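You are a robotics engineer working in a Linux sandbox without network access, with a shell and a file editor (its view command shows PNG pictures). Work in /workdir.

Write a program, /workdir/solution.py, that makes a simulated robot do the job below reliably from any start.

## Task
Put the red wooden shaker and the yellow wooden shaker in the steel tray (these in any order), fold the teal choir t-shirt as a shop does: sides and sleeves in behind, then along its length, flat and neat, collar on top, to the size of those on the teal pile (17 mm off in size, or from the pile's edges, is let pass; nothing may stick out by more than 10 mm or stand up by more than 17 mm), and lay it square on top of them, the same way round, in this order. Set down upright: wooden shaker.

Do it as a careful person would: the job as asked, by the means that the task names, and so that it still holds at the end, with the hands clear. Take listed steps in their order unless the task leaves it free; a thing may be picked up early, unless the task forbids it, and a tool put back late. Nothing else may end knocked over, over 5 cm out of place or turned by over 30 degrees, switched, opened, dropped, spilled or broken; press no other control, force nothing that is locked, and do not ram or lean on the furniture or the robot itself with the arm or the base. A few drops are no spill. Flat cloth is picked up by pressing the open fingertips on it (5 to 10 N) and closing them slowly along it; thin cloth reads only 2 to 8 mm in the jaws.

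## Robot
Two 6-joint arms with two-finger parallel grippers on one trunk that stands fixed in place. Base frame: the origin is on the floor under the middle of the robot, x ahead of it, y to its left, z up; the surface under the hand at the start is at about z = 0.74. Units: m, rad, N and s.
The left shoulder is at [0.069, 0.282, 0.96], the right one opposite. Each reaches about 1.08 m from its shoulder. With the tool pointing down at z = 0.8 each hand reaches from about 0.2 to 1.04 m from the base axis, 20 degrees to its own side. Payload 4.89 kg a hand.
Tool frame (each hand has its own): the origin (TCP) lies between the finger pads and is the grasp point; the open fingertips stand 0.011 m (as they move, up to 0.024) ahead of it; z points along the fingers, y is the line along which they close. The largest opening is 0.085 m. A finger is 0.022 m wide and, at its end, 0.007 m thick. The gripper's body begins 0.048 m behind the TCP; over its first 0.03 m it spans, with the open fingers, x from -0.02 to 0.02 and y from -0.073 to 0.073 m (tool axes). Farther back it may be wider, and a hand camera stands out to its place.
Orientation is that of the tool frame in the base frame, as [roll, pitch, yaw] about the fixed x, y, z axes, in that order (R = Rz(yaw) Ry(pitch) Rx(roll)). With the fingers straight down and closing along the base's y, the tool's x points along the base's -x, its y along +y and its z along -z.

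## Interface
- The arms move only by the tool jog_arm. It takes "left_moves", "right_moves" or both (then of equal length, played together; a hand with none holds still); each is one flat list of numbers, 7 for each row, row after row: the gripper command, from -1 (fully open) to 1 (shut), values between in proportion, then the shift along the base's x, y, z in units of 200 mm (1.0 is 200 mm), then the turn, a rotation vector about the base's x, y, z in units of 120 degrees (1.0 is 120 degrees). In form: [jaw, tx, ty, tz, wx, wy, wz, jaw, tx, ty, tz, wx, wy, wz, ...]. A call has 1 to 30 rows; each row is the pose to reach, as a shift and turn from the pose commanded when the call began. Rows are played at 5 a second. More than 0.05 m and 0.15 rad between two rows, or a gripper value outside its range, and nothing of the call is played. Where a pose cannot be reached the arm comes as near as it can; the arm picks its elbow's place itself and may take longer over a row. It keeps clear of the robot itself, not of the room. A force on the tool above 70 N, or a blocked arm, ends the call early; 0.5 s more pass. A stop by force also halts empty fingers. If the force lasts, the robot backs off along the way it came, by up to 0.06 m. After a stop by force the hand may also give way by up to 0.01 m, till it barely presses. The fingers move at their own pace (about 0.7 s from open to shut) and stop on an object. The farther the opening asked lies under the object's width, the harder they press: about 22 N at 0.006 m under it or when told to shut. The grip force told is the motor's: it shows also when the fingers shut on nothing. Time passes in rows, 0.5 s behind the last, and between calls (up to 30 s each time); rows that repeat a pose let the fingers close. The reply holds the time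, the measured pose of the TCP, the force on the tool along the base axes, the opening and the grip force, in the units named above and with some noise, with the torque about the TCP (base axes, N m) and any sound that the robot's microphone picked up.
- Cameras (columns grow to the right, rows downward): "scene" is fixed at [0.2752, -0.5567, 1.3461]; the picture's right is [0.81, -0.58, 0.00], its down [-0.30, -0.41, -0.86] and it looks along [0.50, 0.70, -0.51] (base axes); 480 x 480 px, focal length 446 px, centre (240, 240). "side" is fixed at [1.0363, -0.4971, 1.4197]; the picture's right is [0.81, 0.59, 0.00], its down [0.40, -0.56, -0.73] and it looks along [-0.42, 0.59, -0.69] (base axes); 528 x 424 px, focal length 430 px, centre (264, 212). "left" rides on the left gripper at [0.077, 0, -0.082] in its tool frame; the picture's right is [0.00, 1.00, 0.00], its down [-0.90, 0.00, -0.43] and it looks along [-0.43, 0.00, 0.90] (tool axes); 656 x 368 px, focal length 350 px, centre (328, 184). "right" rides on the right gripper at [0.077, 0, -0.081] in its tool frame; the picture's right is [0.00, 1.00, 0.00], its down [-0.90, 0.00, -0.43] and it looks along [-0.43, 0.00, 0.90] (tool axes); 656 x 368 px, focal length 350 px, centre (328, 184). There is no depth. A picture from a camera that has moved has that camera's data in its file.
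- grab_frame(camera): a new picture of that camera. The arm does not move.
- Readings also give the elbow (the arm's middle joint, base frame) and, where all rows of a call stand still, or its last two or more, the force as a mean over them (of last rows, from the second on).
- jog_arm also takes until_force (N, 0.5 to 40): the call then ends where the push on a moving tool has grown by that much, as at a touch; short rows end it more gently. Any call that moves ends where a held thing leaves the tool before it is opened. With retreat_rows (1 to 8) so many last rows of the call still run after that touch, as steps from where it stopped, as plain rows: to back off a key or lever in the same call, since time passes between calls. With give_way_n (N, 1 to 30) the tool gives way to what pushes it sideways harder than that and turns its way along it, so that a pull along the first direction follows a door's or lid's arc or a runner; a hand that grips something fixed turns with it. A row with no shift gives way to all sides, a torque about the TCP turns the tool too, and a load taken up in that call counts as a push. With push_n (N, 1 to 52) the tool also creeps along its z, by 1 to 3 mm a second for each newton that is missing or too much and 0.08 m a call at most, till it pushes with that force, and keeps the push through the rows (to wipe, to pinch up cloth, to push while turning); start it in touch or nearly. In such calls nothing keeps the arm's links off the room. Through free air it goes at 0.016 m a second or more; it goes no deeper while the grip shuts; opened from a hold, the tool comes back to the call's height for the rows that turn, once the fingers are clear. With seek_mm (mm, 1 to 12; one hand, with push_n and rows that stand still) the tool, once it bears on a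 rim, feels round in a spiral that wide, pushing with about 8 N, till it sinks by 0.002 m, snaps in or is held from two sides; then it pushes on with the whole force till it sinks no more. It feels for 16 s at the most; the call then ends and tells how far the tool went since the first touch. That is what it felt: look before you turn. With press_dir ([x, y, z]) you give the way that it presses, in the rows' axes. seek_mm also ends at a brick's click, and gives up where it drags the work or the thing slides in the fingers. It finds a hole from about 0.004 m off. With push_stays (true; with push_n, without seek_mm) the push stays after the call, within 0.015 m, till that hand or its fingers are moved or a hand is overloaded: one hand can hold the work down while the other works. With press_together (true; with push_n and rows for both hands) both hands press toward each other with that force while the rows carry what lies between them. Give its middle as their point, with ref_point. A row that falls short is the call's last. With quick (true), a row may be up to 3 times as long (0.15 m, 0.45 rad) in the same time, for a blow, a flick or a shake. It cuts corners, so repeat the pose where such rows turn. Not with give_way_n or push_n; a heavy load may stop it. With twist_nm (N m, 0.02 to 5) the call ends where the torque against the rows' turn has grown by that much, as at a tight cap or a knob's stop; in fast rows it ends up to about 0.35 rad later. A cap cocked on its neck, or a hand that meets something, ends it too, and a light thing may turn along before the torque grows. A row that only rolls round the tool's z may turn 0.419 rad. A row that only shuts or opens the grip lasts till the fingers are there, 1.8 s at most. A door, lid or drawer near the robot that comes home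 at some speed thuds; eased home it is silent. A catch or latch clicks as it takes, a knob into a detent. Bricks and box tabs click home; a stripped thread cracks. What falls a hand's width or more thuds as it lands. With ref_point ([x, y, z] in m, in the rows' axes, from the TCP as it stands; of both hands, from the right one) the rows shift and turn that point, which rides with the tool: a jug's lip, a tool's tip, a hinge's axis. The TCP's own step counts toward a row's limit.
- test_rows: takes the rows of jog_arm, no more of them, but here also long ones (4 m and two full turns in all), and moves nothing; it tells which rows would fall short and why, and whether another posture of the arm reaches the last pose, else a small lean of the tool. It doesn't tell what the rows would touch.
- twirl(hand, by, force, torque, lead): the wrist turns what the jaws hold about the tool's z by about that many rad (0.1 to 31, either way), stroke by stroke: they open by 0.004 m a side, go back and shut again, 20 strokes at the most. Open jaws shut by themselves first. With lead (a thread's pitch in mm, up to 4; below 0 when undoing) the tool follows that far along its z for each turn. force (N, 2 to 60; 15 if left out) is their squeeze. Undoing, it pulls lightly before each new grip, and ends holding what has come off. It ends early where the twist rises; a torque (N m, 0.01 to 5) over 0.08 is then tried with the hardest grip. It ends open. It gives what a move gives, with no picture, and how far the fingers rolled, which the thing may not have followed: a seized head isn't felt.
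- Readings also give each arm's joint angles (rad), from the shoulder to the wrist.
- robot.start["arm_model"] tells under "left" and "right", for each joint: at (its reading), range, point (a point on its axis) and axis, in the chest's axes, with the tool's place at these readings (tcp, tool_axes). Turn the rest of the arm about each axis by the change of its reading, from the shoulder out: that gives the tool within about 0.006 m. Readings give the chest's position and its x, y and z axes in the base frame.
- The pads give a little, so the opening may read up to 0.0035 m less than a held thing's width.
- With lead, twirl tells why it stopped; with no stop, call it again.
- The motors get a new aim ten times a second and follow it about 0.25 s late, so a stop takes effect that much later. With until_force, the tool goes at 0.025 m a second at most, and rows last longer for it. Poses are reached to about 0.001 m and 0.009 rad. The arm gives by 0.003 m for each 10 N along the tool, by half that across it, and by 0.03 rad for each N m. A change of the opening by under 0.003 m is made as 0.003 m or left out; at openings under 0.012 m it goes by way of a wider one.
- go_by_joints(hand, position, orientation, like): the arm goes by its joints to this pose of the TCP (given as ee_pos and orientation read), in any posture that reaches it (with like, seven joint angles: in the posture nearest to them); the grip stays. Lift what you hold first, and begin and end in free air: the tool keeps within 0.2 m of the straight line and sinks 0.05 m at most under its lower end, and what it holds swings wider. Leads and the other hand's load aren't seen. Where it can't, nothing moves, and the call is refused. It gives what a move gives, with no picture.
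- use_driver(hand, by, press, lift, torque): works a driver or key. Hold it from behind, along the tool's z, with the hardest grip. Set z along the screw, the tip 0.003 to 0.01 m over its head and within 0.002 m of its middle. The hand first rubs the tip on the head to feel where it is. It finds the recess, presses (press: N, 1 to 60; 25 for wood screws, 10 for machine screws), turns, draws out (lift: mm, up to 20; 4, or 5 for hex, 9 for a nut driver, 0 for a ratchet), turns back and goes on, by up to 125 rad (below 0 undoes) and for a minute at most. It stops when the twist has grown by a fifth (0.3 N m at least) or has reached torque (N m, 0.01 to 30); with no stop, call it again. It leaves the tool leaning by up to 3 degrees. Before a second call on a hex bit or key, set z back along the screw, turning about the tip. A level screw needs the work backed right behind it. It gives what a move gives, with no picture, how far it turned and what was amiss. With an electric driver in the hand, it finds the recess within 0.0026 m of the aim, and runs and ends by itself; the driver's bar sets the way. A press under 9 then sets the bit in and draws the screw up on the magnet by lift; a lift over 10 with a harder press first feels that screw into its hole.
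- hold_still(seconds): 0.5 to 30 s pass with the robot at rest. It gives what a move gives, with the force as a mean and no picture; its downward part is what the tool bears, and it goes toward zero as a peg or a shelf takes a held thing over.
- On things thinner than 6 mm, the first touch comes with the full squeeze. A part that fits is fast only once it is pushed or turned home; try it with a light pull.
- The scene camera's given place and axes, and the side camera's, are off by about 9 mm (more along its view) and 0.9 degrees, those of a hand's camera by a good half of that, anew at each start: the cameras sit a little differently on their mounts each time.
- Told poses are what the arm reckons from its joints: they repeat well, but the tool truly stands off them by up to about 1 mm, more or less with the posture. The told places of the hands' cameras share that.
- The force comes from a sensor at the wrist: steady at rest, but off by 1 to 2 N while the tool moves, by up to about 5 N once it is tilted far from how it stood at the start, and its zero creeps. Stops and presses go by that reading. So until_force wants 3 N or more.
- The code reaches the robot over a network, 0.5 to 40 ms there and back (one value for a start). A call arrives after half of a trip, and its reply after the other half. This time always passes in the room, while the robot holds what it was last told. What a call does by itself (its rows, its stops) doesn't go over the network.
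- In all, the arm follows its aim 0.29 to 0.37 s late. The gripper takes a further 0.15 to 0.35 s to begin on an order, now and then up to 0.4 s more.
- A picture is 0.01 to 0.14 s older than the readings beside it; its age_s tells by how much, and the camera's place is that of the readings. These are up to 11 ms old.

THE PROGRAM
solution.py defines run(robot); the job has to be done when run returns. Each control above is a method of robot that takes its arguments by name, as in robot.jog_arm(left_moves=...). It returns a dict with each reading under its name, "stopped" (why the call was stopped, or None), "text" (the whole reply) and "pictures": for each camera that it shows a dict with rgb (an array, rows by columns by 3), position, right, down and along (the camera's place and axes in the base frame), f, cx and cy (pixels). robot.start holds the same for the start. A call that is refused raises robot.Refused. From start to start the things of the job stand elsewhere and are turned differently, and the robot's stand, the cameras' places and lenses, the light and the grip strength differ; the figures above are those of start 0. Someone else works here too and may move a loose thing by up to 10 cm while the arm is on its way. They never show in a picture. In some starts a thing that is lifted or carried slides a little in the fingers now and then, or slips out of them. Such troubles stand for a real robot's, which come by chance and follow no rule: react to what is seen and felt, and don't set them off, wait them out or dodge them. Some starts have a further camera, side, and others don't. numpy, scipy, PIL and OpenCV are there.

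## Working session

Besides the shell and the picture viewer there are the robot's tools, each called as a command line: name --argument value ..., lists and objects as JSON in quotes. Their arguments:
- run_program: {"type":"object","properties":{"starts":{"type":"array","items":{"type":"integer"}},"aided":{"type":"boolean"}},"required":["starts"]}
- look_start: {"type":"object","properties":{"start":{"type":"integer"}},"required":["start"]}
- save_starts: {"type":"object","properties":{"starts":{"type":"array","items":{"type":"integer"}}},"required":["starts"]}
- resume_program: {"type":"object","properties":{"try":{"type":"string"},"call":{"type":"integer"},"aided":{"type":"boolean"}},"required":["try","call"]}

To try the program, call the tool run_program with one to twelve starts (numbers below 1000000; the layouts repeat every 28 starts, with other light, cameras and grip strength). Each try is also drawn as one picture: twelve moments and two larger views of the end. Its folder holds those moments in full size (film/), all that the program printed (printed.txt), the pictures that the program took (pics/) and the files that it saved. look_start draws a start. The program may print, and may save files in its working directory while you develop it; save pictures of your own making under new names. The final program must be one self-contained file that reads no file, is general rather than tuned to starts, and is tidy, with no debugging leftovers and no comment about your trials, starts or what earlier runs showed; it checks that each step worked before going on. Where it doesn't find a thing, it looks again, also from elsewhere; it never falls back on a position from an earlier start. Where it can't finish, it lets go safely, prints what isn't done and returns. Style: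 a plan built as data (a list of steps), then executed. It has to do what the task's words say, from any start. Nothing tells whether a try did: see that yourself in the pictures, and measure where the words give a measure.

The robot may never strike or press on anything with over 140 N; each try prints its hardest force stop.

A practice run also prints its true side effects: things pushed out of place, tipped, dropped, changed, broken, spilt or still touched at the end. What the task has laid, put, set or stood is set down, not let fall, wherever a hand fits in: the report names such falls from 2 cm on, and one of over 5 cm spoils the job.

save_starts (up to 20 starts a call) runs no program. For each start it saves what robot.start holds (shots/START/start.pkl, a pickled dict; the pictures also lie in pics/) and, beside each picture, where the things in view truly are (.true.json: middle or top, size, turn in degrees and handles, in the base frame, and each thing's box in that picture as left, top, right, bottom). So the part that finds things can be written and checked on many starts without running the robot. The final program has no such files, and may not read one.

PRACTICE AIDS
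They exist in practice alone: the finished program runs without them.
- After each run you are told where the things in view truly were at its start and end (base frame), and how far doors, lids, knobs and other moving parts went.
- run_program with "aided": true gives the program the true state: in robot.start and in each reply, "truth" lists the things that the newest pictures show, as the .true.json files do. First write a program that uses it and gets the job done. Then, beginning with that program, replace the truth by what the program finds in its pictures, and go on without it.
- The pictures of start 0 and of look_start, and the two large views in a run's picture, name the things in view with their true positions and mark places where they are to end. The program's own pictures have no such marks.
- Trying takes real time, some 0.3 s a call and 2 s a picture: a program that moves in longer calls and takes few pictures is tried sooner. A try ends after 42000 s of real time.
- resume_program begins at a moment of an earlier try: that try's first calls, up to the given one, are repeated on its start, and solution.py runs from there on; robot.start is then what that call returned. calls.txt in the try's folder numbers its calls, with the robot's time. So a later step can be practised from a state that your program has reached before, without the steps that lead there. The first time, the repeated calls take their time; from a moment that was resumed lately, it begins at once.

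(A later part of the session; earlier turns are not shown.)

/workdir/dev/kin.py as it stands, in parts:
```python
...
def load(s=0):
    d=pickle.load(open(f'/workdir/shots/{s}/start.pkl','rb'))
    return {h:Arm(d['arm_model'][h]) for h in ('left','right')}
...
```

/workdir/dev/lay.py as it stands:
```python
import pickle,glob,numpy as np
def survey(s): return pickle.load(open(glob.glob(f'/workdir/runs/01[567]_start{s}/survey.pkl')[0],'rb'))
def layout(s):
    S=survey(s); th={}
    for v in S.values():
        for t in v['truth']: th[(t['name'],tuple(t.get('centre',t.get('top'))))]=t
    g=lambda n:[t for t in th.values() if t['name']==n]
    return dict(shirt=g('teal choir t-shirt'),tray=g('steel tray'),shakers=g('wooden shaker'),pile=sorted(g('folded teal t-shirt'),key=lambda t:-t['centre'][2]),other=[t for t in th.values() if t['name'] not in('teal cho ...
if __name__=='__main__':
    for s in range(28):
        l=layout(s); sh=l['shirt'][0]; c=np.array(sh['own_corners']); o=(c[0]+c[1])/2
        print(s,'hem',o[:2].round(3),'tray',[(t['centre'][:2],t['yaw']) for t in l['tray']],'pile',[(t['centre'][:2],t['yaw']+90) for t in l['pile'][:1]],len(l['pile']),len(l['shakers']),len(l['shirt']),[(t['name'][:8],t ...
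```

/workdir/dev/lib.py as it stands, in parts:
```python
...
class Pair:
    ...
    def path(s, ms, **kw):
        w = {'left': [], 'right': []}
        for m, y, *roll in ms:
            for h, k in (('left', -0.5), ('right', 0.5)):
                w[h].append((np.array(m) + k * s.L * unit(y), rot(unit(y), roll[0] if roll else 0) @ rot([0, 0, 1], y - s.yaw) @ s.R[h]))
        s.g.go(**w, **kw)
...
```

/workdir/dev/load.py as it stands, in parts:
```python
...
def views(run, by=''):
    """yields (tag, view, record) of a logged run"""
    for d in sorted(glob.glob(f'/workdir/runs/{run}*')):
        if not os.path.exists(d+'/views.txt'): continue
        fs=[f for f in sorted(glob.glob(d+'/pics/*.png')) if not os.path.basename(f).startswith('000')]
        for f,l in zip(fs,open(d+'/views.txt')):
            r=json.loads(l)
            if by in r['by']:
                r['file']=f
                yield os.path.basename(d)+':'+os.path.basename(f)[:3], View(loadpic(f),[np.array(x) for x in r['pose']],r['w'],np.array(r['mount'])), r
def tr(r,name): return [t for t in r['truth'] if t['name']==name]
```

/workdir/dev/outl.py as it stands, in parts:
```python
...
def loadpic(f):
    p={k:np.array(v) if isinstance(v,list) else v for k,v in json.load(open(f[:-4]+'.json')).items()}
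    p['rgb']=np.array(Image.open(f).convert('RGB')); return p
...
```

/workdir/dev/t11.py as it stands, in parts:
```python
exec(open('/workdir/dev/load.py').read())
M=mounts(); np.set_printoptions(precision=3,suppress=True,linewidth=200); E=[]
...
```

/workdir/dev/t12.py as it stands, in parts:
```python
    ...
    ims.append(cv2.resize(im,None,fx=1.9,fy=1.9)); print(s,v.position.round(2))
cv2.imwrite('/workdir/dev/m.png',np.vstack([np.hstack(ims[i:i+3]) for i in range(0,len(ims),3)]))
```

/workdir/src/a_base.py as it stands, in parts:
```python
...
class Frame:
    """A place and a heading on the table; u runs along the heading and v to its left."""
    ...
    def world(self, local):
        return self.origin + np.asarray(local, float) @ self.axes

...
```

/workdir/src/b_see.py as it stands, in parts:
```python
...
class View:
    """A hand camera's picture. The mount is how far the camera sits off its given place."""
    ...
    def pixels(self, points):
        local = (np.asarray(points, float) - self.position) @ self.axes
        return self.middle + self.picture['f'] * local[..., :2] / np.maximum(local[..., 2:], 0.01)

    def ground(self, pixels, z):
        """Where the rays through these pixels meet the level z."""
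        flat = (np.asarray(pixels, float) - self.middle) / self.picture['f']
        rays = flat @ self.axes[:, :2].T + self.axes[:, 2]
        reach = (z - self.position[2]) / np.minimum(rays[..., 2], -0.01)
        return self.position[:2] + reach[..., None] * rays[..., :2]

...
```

run_program --starts '[0,1,2,3,4,5,8,9,13,19,24,27]' --aided true

```text
start 0: the program ran to its end; ended at 163 s after 95 calls; force stops 0; side effects: none; picture: runs/024_start0/film.png
truly, at the start (base frame, m): wooden shaker middle [0.663, 0.058, 0.77], turned -112.0 degrees; choir tray top [0.825, 0.125, 0.744], turned -78.0 degrees; wooden shaker middle [0.667, 0.221, 0.77], turned -91.0 degrees; teal choir t-shirt middle [0.882, -0.23, 0.742], its own corners (two of the hem, then the upper outer ends) [[0.65, -0.064, 0.742], [0.651, -0.397, 0.742], [0.997, -0.482, 0.743], [0.996, 0.022, 0.743]], the middle of its top edge [1.085, -0.23, 0.742], 100% lying open; steel tray middle [0.825, 0.125, 0.755], turned -78.0 degrees
truly, at the end (base frame, m): wooden shaker middle [0.852, 0.105, 0.774], turned -70.0 degrees; choir tray top [0.825, 0.125, 0.744], turned -78.0 degrees; wooden shaker middle [0.793, 0.144, 0.774], turned -61.0 degrees; teal choir t-shirt middle [0.805, -0.231, 0.746], its own corners (two of the hem, then the upper outer ends) [[0.942, -0.046, 0.754], [0.979, -0.085, 0.755], [0.676, -0.266, 0.746], [0.751, -0.336, 0.76]], the middle of its top edge [0.666, -0.373, 0.742], 53% lying open; steel tray middle [0.825, 0.125, 0.755], turned -78.0 degrees
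fold it along its length: an end of the cloth is not where it should be
fold it along its length: an end of the cloth is not where it should be
fold it along its length: an end of the cloth is not where it should be
Not done: fold it along its length; bring it beside the pile; lay it on the pile; look

start 1: the program ran to its end; ended at 166 s after 97 calls; force stops 0; side effects: none; picture: runs/024_start1/film.png
truly, at the start (base frame, m): wooden shaker middle [0.69, 0.114, 0.77], turned 63.0 degrees; choir tray top [0.882, 0.179, 0.744], turned -119.0 degrees; wooden shaker middle [0.701, 0.212, 0.77], turned -56.0 degrees; teal choir t-shirt middle [0.867, -0.204, 0.742], its own corners (two of the hem, then the upper outer ends) [[0.639, -0.033, 0.742], [0.632, -0.366, 0.742], [0.977, -0.459, 0.743], [0.986, 0.046, 0.743]], the middle of its top edge [1.07, -0.208, 0.742], 100% lying open; steel tray middle [0.882, 0.179, 0.755], turned -119.0 degrees
truly, at the end (base frame, m): wooden shaker middle [0.847, 0.169, 0.774], turned 60.0 degrees; choir tray top [0.882, 0.179, 0.744], turned -119.0 degrees; wooden shaker middle [0.916, 0.19, 0.774], turned -52.0 degrees; teal choir t-shirt middle [0.804, -0.187, 0.746], its own corners (two of the hem, then the upper outer ends) [[0.935, -0.001, 0.757], [0.976, -0.037, 0.754], [0.673, -0.218, 0.746], [0.767, -0.301, 0.753]], the middle of its top edge [0.668, -0.333, 0.742], 53% lying open; steel tray middle [0.882, 0.179, 0.755], turned -119.0 degrees
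fold it along its length: an end of the cloth is not where it should be
fold it along its length: an end of the cloth is not where it should be
fold it along its length: an end of the cloth is not where it should be
Not done: fold it along its length; bring it beside the pile; lay it on the pile; look

start 2: the program ran to its end; ended at 172 s after 97 calls; force stops 0; side effects: none; picture: runs/024_start2/film.png
truly, at the start (base frame, m): wooden shaker middle [0.769, 0.044, 0.77], turned -81.0 degrees; choir tray top [0.887, 0.21, 0.744], turned -104.0 degrees; wooden shaker middle [0.659, 0.119, 0.77], turned -114.0 degrees; teal choir t-shirt middle [0.866, -0.153, 0.742], its own corners (two of the hem, then the upper outer ends) [[0.64, 0.02, 0.742], [0.63, -0.312, 0.742], [0.973, -0.409, 0.743], [0.989, 0.095, 0.743]], the middle of its top edge [1.069, -0.16, 0.742], 100% lying open; steel tray middle [0.887, 0.21, 0.755], turned -104.0 degrees
truly, at the end (base frame, m): wooden shaker middle [0.915, 0.227, 0.774], turned -67.0 degrees; choir tray top [0.887, 0.21, 0.744], turned -104.0 degrees; wooden shaker middle [0.853, 0.191, 0.774], turned -101.0 degrees; teal choir t-shirt middle [0.806, -0.149, 0.746], its own corners (two of the hem, then the upper outer ends) [[0.94, 0.035, 0.754], [0.979, 0.0, 0.756], [0.677, -0.181, 0.746], [0.752, -0.256, 0.755]], the middle of its top edge [0.672, -0.296, 0.742], 53% lying open; steel tray middle [0.887, 0.21, 0.755], turned -104.0 degrees
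fold it along its length: an end of the cloth is not where it should be
fold it along its length: an end of the cloth is not where it should be
fold it along its length: an end of the cloth is not where it should be
Not done: fold it along its length; bring it beside the pile; lay it on the pile; look

start 3: the program ran to its end; ended at 167 s after 97 calls; force stops 0; side effects: none; picture: runs/024_start3/film.png
truly, at the start (base frame, m): wooden shaker middle [0.714, 0.067, 0.77], turned -5.0 degrees; choir tray top [0.864, 0.08, 0.744], turned -91.0 degrees; wooden shaker middle [0.781, 0.203, 0.77], turned -81.0 degrees; teal choir t-shirt middle [0.891, -0.274, 0.742], its own corners (two of the hem, then the upper outer ends) [[0.662, -0.104, 0.742], [0.657, -0.437, 0.742], [1.002, -0.528, 0.743], [1.009, -0.023, 0.743]], the middle of its top edge [1.094, -0.277, 0.742], 100% lying open; steel tray middle [0.864, 0.08, 0.755], turned -91.0 degrees
truly, at the end (base frame, m): wooden shaker middle [0.835, 0.054, 0.774], turned 23.0 degrees; choir tray top [0.864, 0.08, 0.744], turned -91.0 degrees; wooden shaker middle [0.887, 0.104, 0.774], turned -65.0 degrees; teal choir t-shirt middle [0.804, -0.268, 0.746], its own corners (two of the hem, then the upper outer ends) [[0.934, -0.068, 0.752], [0.968, -0.117, 0.752], [0.663, -0.302, 0.746], [0.745, -0.365, 0.758]], the middle of its top edge [0.666, -0.411, 0.742], 53% lying open; steel tray middle [0.864, 0.08, 0.755], turned -91.0 degrees
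fold it along its length: an end of the cloth is not where it should be
fold it along its length: an end of the cloth is not where it should be
fold it along its length: an end of the cloth is not where it should be
Not done: fold it along its length; bring it beside the pile; lay it on the pile; look

start 4: the program ran to its end; ended at 164 s after 95 calls; force stops 0; side effects: none; picture: runs/024_start4/film.png
truly, at the start (base frame, m): wooden shaker middle [0.711, 0.088, 0.77], turned -154.0 degrees; choir tray top [0.861, 0.188, 0.744], turned -104.0 degrees; wooden shaker middle [0.719, 0.255, 0.77], turned -54.0 degrees; teal choir t-shirt middle [0.893, -0.209, 0.742], its own corners (two of the hem, then the upper outer ends) [[0.668, -0.033, 0.742], [0.655, -0.366, 0.742], [0.997, -0.465, 0.743], [1.018, 0.039, 0.743]], the middle of its top edge [1.096, -0.217, 0.742], 100% lying open
truly, at the end (base frame, m): wooden shaker middle [0.828, 0.168, 0.774], turned -140.0 degrees; choir tray top [0.861, 0.188, 0.744], turned -104.0 degrees; wooden shaker middle [0.891, 0.205, 0.774], turned -54.0 degrees; teal choir t-shirt middle [0.804, -0.17, 0.746], its own corners (two of the hem, then the upper outer ends) [[0.941, 0.01, 0.759], [0.973, -0.019, 0.75], [0.676, -0.209, 0.746], [0.76, -0.287, 0.754]], the middle of its top edge [0.665, -0.309, 0.742], 53% lying open; steel tray middle [0.861, 0.188, 0.755], turned -104.0 degrees
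fold it along its length: an end of the cloth is not where it should be
fold it along its length: an end of the cloth is not where it should be
fold it along its length: an end of the cloth is not where it should be
Not done: fold it along its length; bring it beside the pile; lay it on the pile; look

start 5: the program ran to its end; ended at 164 s after 97 calls; force stops 0; side effects: none; picture: runs/024_start5/film.png
truly, at the start (base frame, m): wooden shaker middle [0.672, -0.021, 0.77], turned -70.0 degrees; choir tray top [0.869, 0.104, 0.744], turned -84.0 degrees; wooden shaker middle [0.656, 0.197, 0.77], turned -129.0 degrees; teal choir t-shirt middle [0.866, -0.213, 0.742], its own corners (two of the hem, then the upper outer ends) [[0.634, -0.048, 0.742], [0.635, -0.38, 0.742], [0.982, -0.465, 0.743], [0.98, 0.039, 0.743]], the middle of its top edge [1.069, -0.213, 0.742], 100% lying open; steel tray middle [0.869, 0.104, 0.755], turned -84.0 degrees
truly, at the end (base frame, m): wooden shaker middle [0.894, 0.084, 0.774], turned -28.0 degrees; choir tray top [0.869, 0.104, 0.744], turned -84.0 degrees; wooden shaker middle [0.841, 0.127, 0.774], turned -104.0 degrees; teal choir t-shirt middle [0.808, -0.246, 0.747], its own corners (two of the hem, then the upper outer ends) [[0.947, -0.066, 0.752], [0.976, -0.093, 0.756], [0.677, -0.283, 0.745], [0.744, -0.341, 0.753]], the middle of its top edge [0.674, -0.394, 0.742], 52% lying open; steel tray middle [0.869, 0.104, 0.755], turned -84.0 degrees
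fold it along its length: an end of the cloth is not where it should be
fold it along its length: an end of the cloth is not where it should be
fold it along its length: an end of the cloth is not where it should be
Not done: fold it along its length; bring it beside the pile; lay it on the pile; look

start 8: the program ran to its end; ended at 166 s after 95 calls; force stops 0; side effects: none; picture: runs/024_start8/film.png
truly, at the start (base frame, m): wooden shaker middle [0.691, 0.031, 0.77], turned -102.0 degrees; choir tray top [0.856, 0.115, 0.744], turned -111.0 degrees; wooden shaker middle [0.708, 0.236, 0.77], turned -60.0 degrees; teal choir t-shirt middle [0.878, -0.203, 0.742], its own corners (two of the hem, then the upper outer ends) [[0.648, -0.034, 0.742], [0.645, -0.367, 0.742], [0.99, -0.457, 0.743], [0.995, 0.048, 0.743]], the middle of its top edge [1.081, -0.206, 0.742], 100% lying open; steel tray middle [0.856, 0.115, 0.755], turned -111.0 degrees
truly, at the end (base frame, m): wooden shaker middle [0.87, 0.083, 0.774], turned -92.0 degrees; choir tray top [0.856, 0.115, 0.744], turned -111.0 degrees; wooden shaker middle [0.841, 0.147, 0.774], turned -65.0 degrees; teal choir t-shirt middle [0.806, -0.245, 0.746], its own corners (two of the hem, then the upper outer ends) [[0.94, -0.058, 0.756], [0.976, -0.095, 0.75], [0.678, -0.279, 0.745], [0.75, -0.353, 0.756]], the middle of its top edge [0.668, -0.388, 0.742], 53% lying open; steel tray middle [0.856, 0.115, 0.755], turned -111.0 degrees
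fold it along its length: an end of the cloth is not where it should be
fold it along its length: an end of the cloth is not where it should be
fold it along its length: an end of the cloth is not where it should be
Not done: fold it along its length; bring it beside the pile; lay it on the pile; look

start 9: the program ran to its end; ended at 168 s after 95 calls; force stops 0; side effects: none; picture: runs/024_start9/film.png
truly, at the start (base frame, m): wooden shaker middle [0.69, -0.027, 0.77], turned -94.0 degrees; choir tray top [0.863, 0.051, 0.744], turned -92.0 degrees; wooden shaker middle [0.708, 0.158, 0.77], turned -67.0 degrees; teal choir t-shirt middle [0.902, -0.267, 0.742], its own corners (two of the hem, then the upper outer ends) [[0.67, -0.102, 0.742], [0.671, -0.435, 0.742], [1.018, -0.519, 0.743], [1.016, -0.014, 0.743]], the middle of its top edge [1.105, -0.266, 0.742], 100% lying open; steel tray middle [0.863, 0.051, 0.755], turned -92.0 degrees
truly, at the end (base frame, m): wooden shaker middle [0.885, 0.024, 0.774], turned -60.0 degrees; choir tray top [0.863, 0.051, 0.744], turned -92.0 degrees; wooden shaker middle [0.837, 0.076, 0.774], turned -47.0 degrees; teal choir t-shirt middle [0.806, -0.299, 0.746], its own corners (two of the hem, then the upper outer ends) [[0.935, -0.094, 0.754], [0.966, -0.149, 0.753], [0.67, -0.339, 0.747], [0.746, -0.398, 0.762]], the middle of its top edge [0.665, -0.438, 0.742], 53% lying open; steel tray middle [0.863, 0.051, 0.755], turned -92.0 degrees
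fold it along its length: an end of the cloth is not where it should be
fold it along its length: an end of the cloth is not where it should be
fold it along its length: an end of the cloth is not where it should be
Not done: fold it along its length; bring it beside the pile; lay it on the pile; look

start 13: the program ran to its end; ended at 167 s after 95 calls; force stops 0; side effects: none; picture: runs/024_start13/film.png
truly, at the start (base frame, m): wooden shaker middle [0.703, 0.009, 0.77], turned -114.0 degrees; choir tray top [0.832, 0.058, 0.744], turned -87.0 degrees; wooden shaker middle [0.667, 0.134, 0.77], turned -25.0 degrees; teal choir t-shirt middle [0.836, -0.255, 0.742], its own corners (two of the hem, then the upper outer ends) [[0.61, -0.08, 0.742], [0.599, -0.413, 0.742], [0.942, -0.511, 0.743], [0.959, -0.006, 0.743]], the middle of its top edge [1.039, -0.261, 0.742], 100% lying open; steel tray middle [0.832, 0.058, 0.755], turned -87.0 degrees; folded teal t-shirt middle [0.823, -0.68, 0.771], turned -89.0 degrees; folded teal t-shirt middle [0.822, -0.677, 0.75], turned -92.0 degrees
truly, at the end (base frame, m): wooden shaker middle [0.858, 0.034, 0.774], turned -78.0 degrees; choir tray top [0.832, 0.058, 0.744], turned -87.0 degrees; wooden shaker middle [0.805, 0.081, 0.774], turned 3.0 degrees; teal choir t-shirt middle [0.806, -0.29, 0.746], its own corners (two of the hem, then the upper outer ends) [[0.942, -0.107, 0.754], [0.977, -0.141, 0.751], [0.677, -0.324, 0.745], [0.76, -0.399, 0.765]], the middle of its top edge [0.664, -0.43, 0.742], 53% lying open; steel tray middle [0.832, 0.058, 0.755], turned -87.0 degrees
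fold it along its length: an end of the cloth is not where it should be
fold it along its length: an end of the cloth is not where it should be
fold it along its length: an end of the cloth is not where it should be
Not done: fold it along its length; bring it beside the pile; lay it on the pile; look

start 19: the program ran to its end; ended at 162 s after 95 calls; force stops 0; side effects: none; picture: runs/024_start19/film.png
truly, at the start (base frame, m): wooden shaker middle [0.715, 0.174, 0.77], turned 158.0 degrees; choir tray top [0.872, 0.274, 0.744], turned -96.0 degrees; wooden shaker middle [0.677, 0.312, 0.77], turned -76.0 degrees; teal choir t-shirt middle [0.866, -0.13, 0.742], its own corners (two of the hem, then the upper outer ends) [[0.635, 0.036, 0.742], [0.634, -0.297, 0.742], [0.981, -0.383, 0.743], [0.981, 0.122, 0.743]], the middle of its top edge [1.069, -0.13, 0.742], 100% lying open
truly, at the end (base frame, m): wooden shaker middle [0.896, 0.248, 0.774], turned 173.0 degrees; choir tray top [0.872, 0.274, 0.744], turned -96.0 degrees; wooden shaker middle [0.848, 0.301, 0.774], turned -71.0 degrees; teal choir t-shirt middle [0.808, -0.077, 0.746], its own corners (two of the hem, then the upper outer ends) [[0.948, 0.098, 0.76], [0.981, 0.071, 0.755], [0.679, -0.108, 0.745], [0.76, -0.181, 0.767]], the middle of its top edge [0.668, -0.219, 0.742], 52% lying open; steel tray middle [0.872, 0.274, 0.755], turned -96.0 degrees
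fold it along its length: an end of the cloth is not where it should be
fold it along its length: an end of the cloth is not where it should be
fold it along its length: an end of the cloth is not where it should be
Not done: fold it along its length; bring it beside the pile; lay it on the pile; look

start 24: the program ran to its end; ended at 165 s after 95 calls; force stops 0; side effects: none; picture: runs/024_start24/film.png
truly, at the start (base frame, m): wooden shaker middle [0.708, 0.084, 0.77], turned -61.0 degrees; choir tray top [0.861, 0.19, 0.744], turned -90.0 degrees; wooden shaker middle [0.699, 0.211, 0.77], turned 176.0 degrees; teal choir t-shirt middle [0.891, -0.183, 0.742], its own corners (two of the hem, then the upper outer ends) [[0.658, -0.018, 0.742], [0.661, -0.351, 0.742], [1.007, -0.435, 0.743], [1.004, 0.07, 0.743]], the middle of its top edge [1.094, -0.182, 0.742], 100% lying open; steel tray middle [0.861, 0.19, 0.755], turned -90.0 degrees
truly, at the end (base frame, m): wooden shaker middle [0.834, 0.164, 0.774], turned -33.0 degrees; choir tray top [0.861, 0.19, 0.744], turned -90.0 degrees; wooden shaker middle [0.886, 0.215, 0.774], turned -165.0 degrees; teal choir t-shirt middle [0.848, -0.155, 0.747], its own corners (two of the hem, then the upper outer ends) [[0.974, 0.033, 0.763], [1.017, -0.006, 0.75], [0.722, -0.193, 0.745], [0.784, -0.23, 0.766]], the middle of its top edge [0.712, -0.301, 0.742], 54% lying open; steel tray middle [0.861, 0.19, 0.755], turned -90.0 degrees
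fold it along its length: an end of the cloth is not where it should be
fold it along its length: an end of the cloth is not where it should be
fold it along its length: an end of the cloth is not where it should be
Not done: fold it along its length; bring it beside the pile; lay it on the pile; look

start 27: the program ran to its end; ended at 191 s after 119 calls; force stops 0; side effects: none; picture: runs/024_start27/film.png
truly, at the start (base frame, m): wooden shaker middle [0.661, -0.055, 0.77], turned -77.0 degrees; choir tray top [0.885, 0.08, 0.744], turned -124.0 degrees; wooden shaker middle [0.731, -0.03, 0.77], turned -61.0 degrees; teal choir t-shirt middle [0.841, -0.316, 0.742], its own corners (two of the hem, then the upper outer ends) [[0.602, -0.161, 0.742], [0.618, -0.493, 0.742], [0.967, -0.563, 0.743], [0.944, -0.059, 0.743]], the middle of its top edge [1.044, -0.307, 0.742], 100% lying open
truly, at the end (base frame, m): wooden shaker middle [0.849, 0.073, 0.774], turned -74.0 degrees; choir tray top [0.885, 0.08, 0.744], turned -124.0 degrees; wooden shaker middle [0.919, 0.086, 0.774], turned -91.0 degrees; teal choir t-shirt middle [0.806, -0.289, 0.747], its own corners (two of the hem, then the upper outer ends) [[0.923, -0.074, 0.759], [0.964, -0.137, 0.754], [0.666, -0.333, 0.745], [0.764, -0.38, 0.772]], the middle of its top edge [0.667, -0.43, 0.742], 53% lying open; steel tray middle [0.885, 0.08, 0.755], turned -124.0 degrees
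fold it along its length: an end of the cloth is not where it should be
fold it along its length: an end of the cloth is not where it should be
fold it along its length: an end of the cloth is not where it should be
Not done: fold it along its length; bring it beside the pile; lay it on the pile; look
```

```bash
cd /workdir
cat > dev/sv.py <<'E'
# usage: sv.py RUN by k starts|all z half cols [frame] : k-th view taken by `by` of each start, rectified about the truth shirt middle
exec(open('/workdir/dev/load.py').read())
run,by,k,starts=sys.argv[1:5]; k=int(k); z,h=map(float,sys.argv[5:7]); cols=int(sys.argv[7]); N=1600//cols
ds=sorted(glob.glob(f'/workdir/runs/{run}_start*'),key=lambda d:int(d.split('start')[-1]))
ims=[]
for d in ds:
    s=d.split('start')[-1]
    if starts!='all' and s not in starts.split(','): continue
    fs=[f for f in sorted(glob.glob(d+'/pics/*.png')) if not os.path.basename(f).startswith('000')]
    L=[(f,r) for f,r in zip(fs,map(json.loads,open(d+'/views.txt'))) if by in r['by']]
    if not -len(L)<=k<len(L): continue
    f,r=L[k]; p=loadpic(f); v=View(p,[np.array(x) for x in r['pose']],r['w'],np.array(r['mount']))
    t=tr(r,'teal choir t-shirt'); t=t[0] if t else None
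    c=np.array(t['centre'][:2]) if t and 'centre' in t else v.ground(v.middle,z)
    head=float(sys.argv[8]) if len(sys.argv)>8 else 0
    F=Frame(c,head); res=2*h/N
    V,U=np.meshgrid(h-res*np.arange(N),h-res*np.arange(N)); P=F.world(np.stack([U,V],-1))
    px=v.pixels(np.dstack([P,np.full((N,N),z)])).astype('f4')
    im=cv2.remap(p['rgb'],px,None,cv2.INTER_CUBIC)[...,::-1].copy()
    im=cv2.convertScaleAbs(im,alpha=140/np.median(im[im>0]) *0.8)
    for a in np.arange(-0.3,0.31,0.05):
        for b in np.arange(-0.3,0.31,0.05): cv2.circle(im,(int((h-b)/res),int((h-a)/res)),1,(255,255,255),-1)
    cv2.putText(im,f"{s} {os.path.basename(f)[:5]} top {t['top_z'] if t else ''}",(4,14),0,0.5,(0,255,255))
    ims.append(im)
while len(ims)%cols: ims.append(np.zeros_like(ims[0]))
cv2.imwrite('/workdir/dev/m.png',np.vstack([np.hstack(ims[i:i+cols]) for i in range(0,len(ims),cols)]))
E
python3 dev/sv.py 024 look_at_shirt -1 all 0.75 0.25 4 -135; grep -h "find_shirt" runs/024_start*/log.txt | grep -v "(0," | uniq | cut -c1-120 | awk 'NR<=24'
```

```text
      find_shirt (1, array([0.8731, 0.0014]), np.float64(-91.0), 'cover', 0.75, '')
      find_shirt (1, array([0.8727, 0.0013]), np.float64(-91.1), 'cover', 0.76, '')
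      find_shirt (2, array([0.8518, 0.0033]), np.float64(-89.8), 'cover', 0.84, array([0.44 , 0.185]))
      find_shirt (2, array([0.8517, 0.0028]), np.float64(-89.7), 'cover', 0.79, array([0.441, 0.185]))
      find_shirt (2, array([ 0.9712, -0.0687]), np.float64(-134.5), 'cover', 0.84, array([0.443, 0.184]))
      find_shirt (2, array([ 0.9708, -0.0691]), np.float64(-134.4), 'cover', 0.83, array([0.442, 0.184]))
      find_shirt (2, array([ 0.9711, -0.0686]), np.float64(-134.5), 'cover', 0.83, array([0.442, 0.183]))
      find_shirt (2, array([ 0.971, -0.069]), np.float64(-134.5), 'cover', 0.8, array([0.442, 0.183]))
      find_shirt (2, array([ 0.9705, -0.0682]), np.float64(-134.3), 'cover', 0.83, array([0.442, 0.183]))
      find_shirt (1, array([0.8688, 0.0409]), np.float64(-90.5), 'cover', 0.74, '')
      find_shirt (1, array([0.8691, 0.0408]), np.float64(-90.6), 'cover', 0.73, '')
      find_shirt (2, array([0.8475, 0.0443]), np.float64(-89.0), 'cover', 0.86, array([0.44 , 0.182]))
      find_shirt (2, array([0.8477, 0.044 ]), np.float64(-89.0), 'cover', 0.82, array([0.44 , 0.182]))
      find_shirt (2, array([ 0.9674, -0.024 ]), np.float64(-134.1), 'cover', 0.82, array([0.441, 0.181]))
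      find_shirt (2, array([ 0.9672, -0.0253]), np.float64(-134.2), 'cover', 0.8, array([0.44 , 0.181]))
      find_shirt (2, array([ 0.9673, -0.024 ]), np.float64(-134.1), 'cover', 0.83, array([0.441, 0.181]))
      find_shirt (2, array([ 0.9676, -0.0244]), np.float64(-134.1), 'cover', 0.83, array([0.441, 0.181]))
      find_shirt (2, array([ 0.9665, -0.0247]), np.float64(-134.1), 'cover', 0.82, array([0.44 , 0.181]))
      find_shirt (1, array([ 0.873 , -0.0588]), np.float64(-91.2), 'cover', 0.72, '')
      find_shirt (1, array([ 0.8734, -0.0587]), np.float64(-91.2), 'cover', 0.73, '')
      find_shirt (2, array([ 0.852 , -0.0551]), np.float64(-89.7), 'cover', 0.82, array([0.439, 0.179]))
      find_shirt (2, array([ 0.8522, -0.0559]), np.float64(-89.6), 'cover', 0.78, array([0.439, 0.179]))
      find_shirt (2, array([ 0.9706, -0.1281]), np.float64(-134.4), 'cover', 0.82, array([0.441, 0.178]))
      find_shirt (2, array([ 0.9711, -0.1287]), np.float64(-134.6), 'cover', 0.81, array([0.44 , 0.178]))
```

View /workdir/dev/m.png

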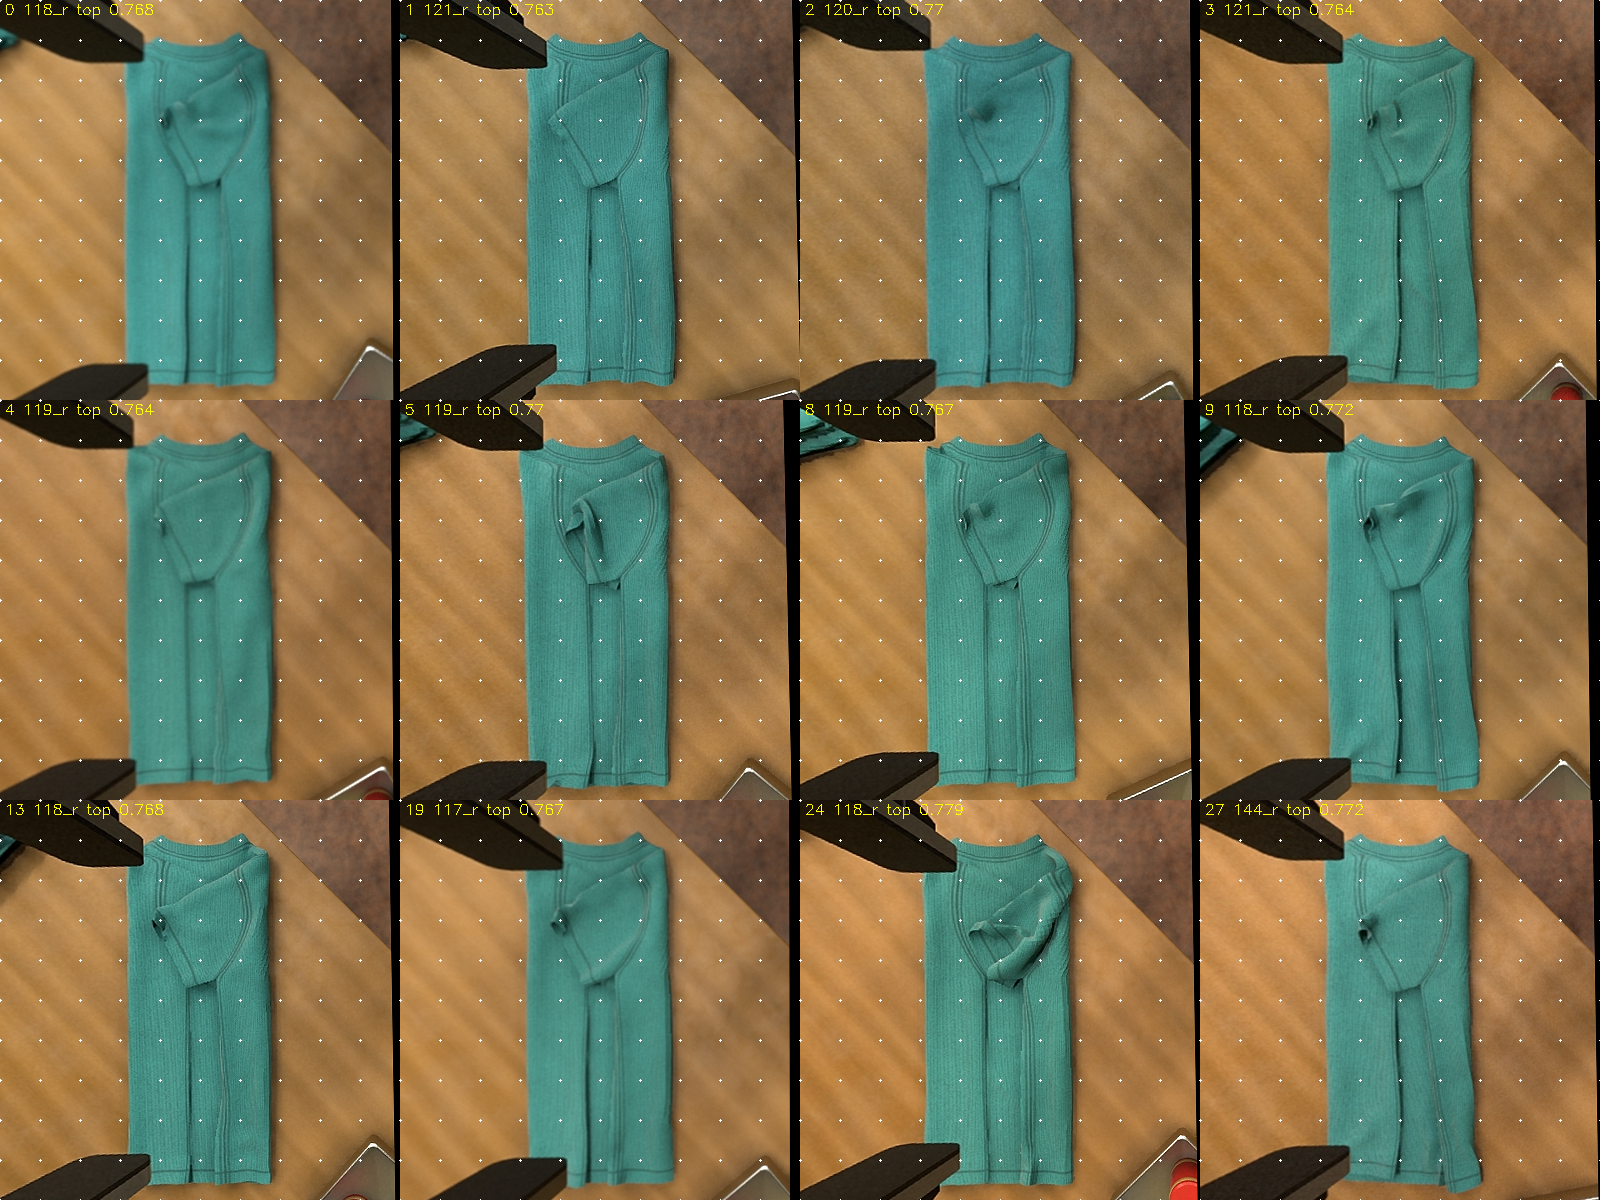

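```bash
cd /workdir; python3 dev/sv.py 024 look_at_shirt 2 0,5,24,27 0.744 0.27 4 -90; cp dev/m.png /tmp/a.png; python3 dev/sv.py 024 look_at_shirt 4 0,5,24,27 0.75 0.27 4 -90; cp dev/m.png /tmp/b.png
python3 - <<'E'
import cv2,glob,json,os,numpy as np
ims=[]
for s in (0,5,24,27):
    d=f'/workdir/runs/024_start{s}'
    fs=[f for f in sorted(glob.glob(d+'/pics/*.png')) if not os.path.basename(f).startswith('000')]
    L=[f for f,r in zip(fs,map(json.loads,open(d+'/views.txt'))) if 'brush_off' in r['by'] and r['hand']=='right']
    im=cv2.imread(L[0]); ims.append(cv2.convertScaleAbs(im[:,128:528],alpha=1.5))
cv2.imwrite('/workdir/dev/m.png',np.vstack([cv2.imread('/tmp/a.png'),cv2.imread('/tmp/b.png'),np.hstack(ims)]))
E
grep -v "     T\|find_t" runs/024_start24/log.txt | sed -n '/fold_first_side/,/fold it along/p' | cut -c1-200 | grep -v "park\|LOOK"
```

```text
[53] pinch/approach t=83.7 real=180 l: [ 0.679 -0.275  0.742] y=0 l=7 w=0.0365 F=[-0.9, -0.3, 3.1] 
[54] fold_first_side/pinch t=86.7 real=277 l: [ 0.68  -0.274  0.744] y=0 l=7 w=0.0032 F=[-0.2, 0.1, 7.5] 
[55] _run_code/fold_first_side t=88.4 real=334 l: [ 0.68  -0.274  0.748] y=0 l=33 w=0.0032 F=[-0.2, -2.9, 4.3] 
[56] pinch/approach t=92.3 real=462 r: [ 1.058 -0.274  0.746] y=0 l=24 w=0.0369 F=[0.2, 0.3, 0.5] 
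[57] fold_first_side/pinch t=95.4 real=571 r: [ 1.058 -0.274  0.746] y=-0 l=24 w=0.0029 F=[-1.3, -0.3, 7.5] 
[58] _run_code/fold_first_side t=96.2 real=607 r: [ 1.06  -0.274  0.747] y=-0 l=24 w=0.0029 F=[-1.1, 0.4, 1.0] 
[59] fold_first_side/carry t=101.1 real=775 l: [0.509 0.054 1.087] y=-90 l=0 w=0.0032 F=[-0.4, -2.4, -0.1] r: [ 0.509 -0.325  1.089] y=-90 l=0 w=0.0029 F=[-0.1, 0.8, -1.3] 
[60] fold_first_side/carry t=107.7 real=969 l: [0.979 0.055 0.748] y=-90 l=18 w=0.0032 F=[-0.9, -0.3, 3.6] r: [ 0.979 -0.326  0.748] y=-90 l=3 w=0.0029 F=[-0.6, 1.2, 0.7] 
[61] _run_code/fold_first_side t=109.3 real=1013 l: [0.979 0.055 0.749] y=-90 l=18 w=0.0304 F=[-0.2, -1.3, 5.0] r: [ 0.979 -0.326  0.748] y=-90 l=3 w=0.0296 F=[-0.1, -0.2, -0.8] 
[62] _run_code/fold_first_side t=110.3 real=1032 l: [0.979 0.055 0.808] y=-90 l=18 w=0.0304 F=[-0.5, -0.2, 0.7] r: [ 0.979 -0.326  0.808] y=-90 l=4 w=0.0296 F=[0.0, -0.2, -0.9] 
[64] look_at_shirt/search t=118.2 real=1049 r: [ 0.646 -0.151  1.084] y=0 l=0 w=0.0851 F=[0.0, -0.4, -0.6] 
      find_shirt (1, array([0.9213, 0.0787]), np.float64(-90.9), 'cover', 0.54, '')
[66] look_at_shirt/search t=119.2 real=1052 r: [ 0.659 -0.142  1.084] y=-1 l=0 w=0.0851 F=[-0.3, 0.0, -0.6] 
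      find_shirt (1, array([0.9215, 0.0784]), np.float64(-90.9), 'cover', 0.55, '')
[68] pinch/approach t=123.0 real=1071 l: [0.773 0.06  0.742] y=-91 l=0 w=0.0365 F=[-0.1, -0.7, 3.0] r: [ 0.677 -0.255  0.742] y=-91 l=0 w=0.0279 F=[-1.3, 0.3, 6.0] 
[69] fold_second_side/pinch t=126.0 real=1189 l: [0.773 0.06  0.743] y=-91 l=0 w=0.0036 F=[-1.0, 0.6, 7.7] r: [ 0.677 -0.255  0.742] y=-91 l=0 w=0.0015 F=[0.2, 0.0, 6.9] 
[70] _run_code/fold_second_side t=130.0 real=1333 l: [0.826 0.059 0.752] y=-91 l=0 w=0.0036 F=[0.5, -0.2, 1.7] r: [ 0.906 -0.259  0.752] y=-91 l=0 w=0.0015 F=[-0.7, 0.4, 0.2] 
[73] brush_off/brush_off t=131.6 real=1386 l: [0.841 0.059 0.752] y=-91 l=0 w=0.0395 F=[-0.6, -1.4, 0.3] r: [ 0.921 -0.259  0.752] y=-91 l=0 w=0.0395 F=[-0.2, 0.0, -0.5] 
[74] brush_off/brush_off t=133.3 real=1426 l: [0.871 0.058 0.812] y=-91 l=0 w=0.0395 F=[-0.4, -0.9, 0.4] r: [ 0.951 -0.259  0.812] y=-91 l=0 w=0.0395 F=[-0.3, 0.7, -1.0] 
[76] look_at_shirt/search t=140.0 real=1450 r: [ 0.766 -0.143  1.034] y=-1 l=0 w=0.0851 F=[-0.1, 0.1, -0.8] 
      find_shirt (2, array([0.8971, 0.0793]), np.float64(-89.8), 'cover', 0.74, array([0.437, 0.183]))
[78] look_at_shirt/search t=141.0 real=1453 r: [ 0.745 -0.146  1.033] y=0 l=0 w=0.0851 F=[0.6, -0.1, 0.2] 
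      find_shirt (2, array([0.8979, 0.0784]), np.float64(-89.8), 'cover', 0.7, array([0.438, 0.183]))
[80] slide/approach t=145.3 real=1469 l: [0.848 0.019 0.767] y=-15 l=15 w=0.0188 F=[0.6, -1.1, 1.5] r: [ 0.899 -0.272  0.764] y=90 l=0 w=0.0851 F=[-0.2, 0.4, -0.2] 
[81] turn_strip/slide t=147.1 real=1510 l: [0.848 0.019 0.747] y=-15 l=15 w=0.0188 F=[0.0, -0.6, 3.7] stopped in row 1 (left hand): the force on the tool changed by as much as was asked; the c
[82] turn_strip/slide t=149.4 real=1578 r: [ 0.899 -0.272  0.733] y=90 l=0 w=0.0851 F=[-0.5, 0.3, 1.9] stopped in row 1 (right hand): the force on the tool changed by as much as was asked; the 
[83] slide/carry t=152.5 real=1698 l: [ 0.937 -0.003  0.748] y=-60 l=15 w=0.0188 F=[-1.1, -0.5, 3.2] r: [ 0.766 -0.244  0.732] y=45 l=0 w=0.0861 F=[1.1, 0.6, 2.0] 
[84] turn_strip/slide t=153.5 real=1731 l: [ 0.937 -0.003  0.807] y=-59 l=15 w=0.0188 F=[-0.3, -0.7, 0.3] r: [ 0.767 -0.244  0.791] y=45 l=0 w=0.0851 F=[0.0, 0.2, -0.9] 
[86] look_at_shirt/search t=161.0 real=1749 r: [ 0.748 -0.046  1.034] y=-45 l=0 w=0.0851 F=[-0.7, 0.0, -0.3] 
      find_shirt (2, array([1.0135, 0.0066]), np.float64(-134.3), 'cover', 0.74, array([0.439, 0.182]))
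[88] look_at_shirt/search t=162.0 real=1752 r: [ 0.747 -0.048  1.035] y=-44 l=0 w=0.0851 F=[-0.6, 0.4, -0.3] 
      find_shirt (2, array([1.0136, 0.0065]), np.float64(-134.3), 'cover', 0.75, array([0.438, 0.183]))
PRINT fold it along its length: an end of the cloth is not where it should be
```

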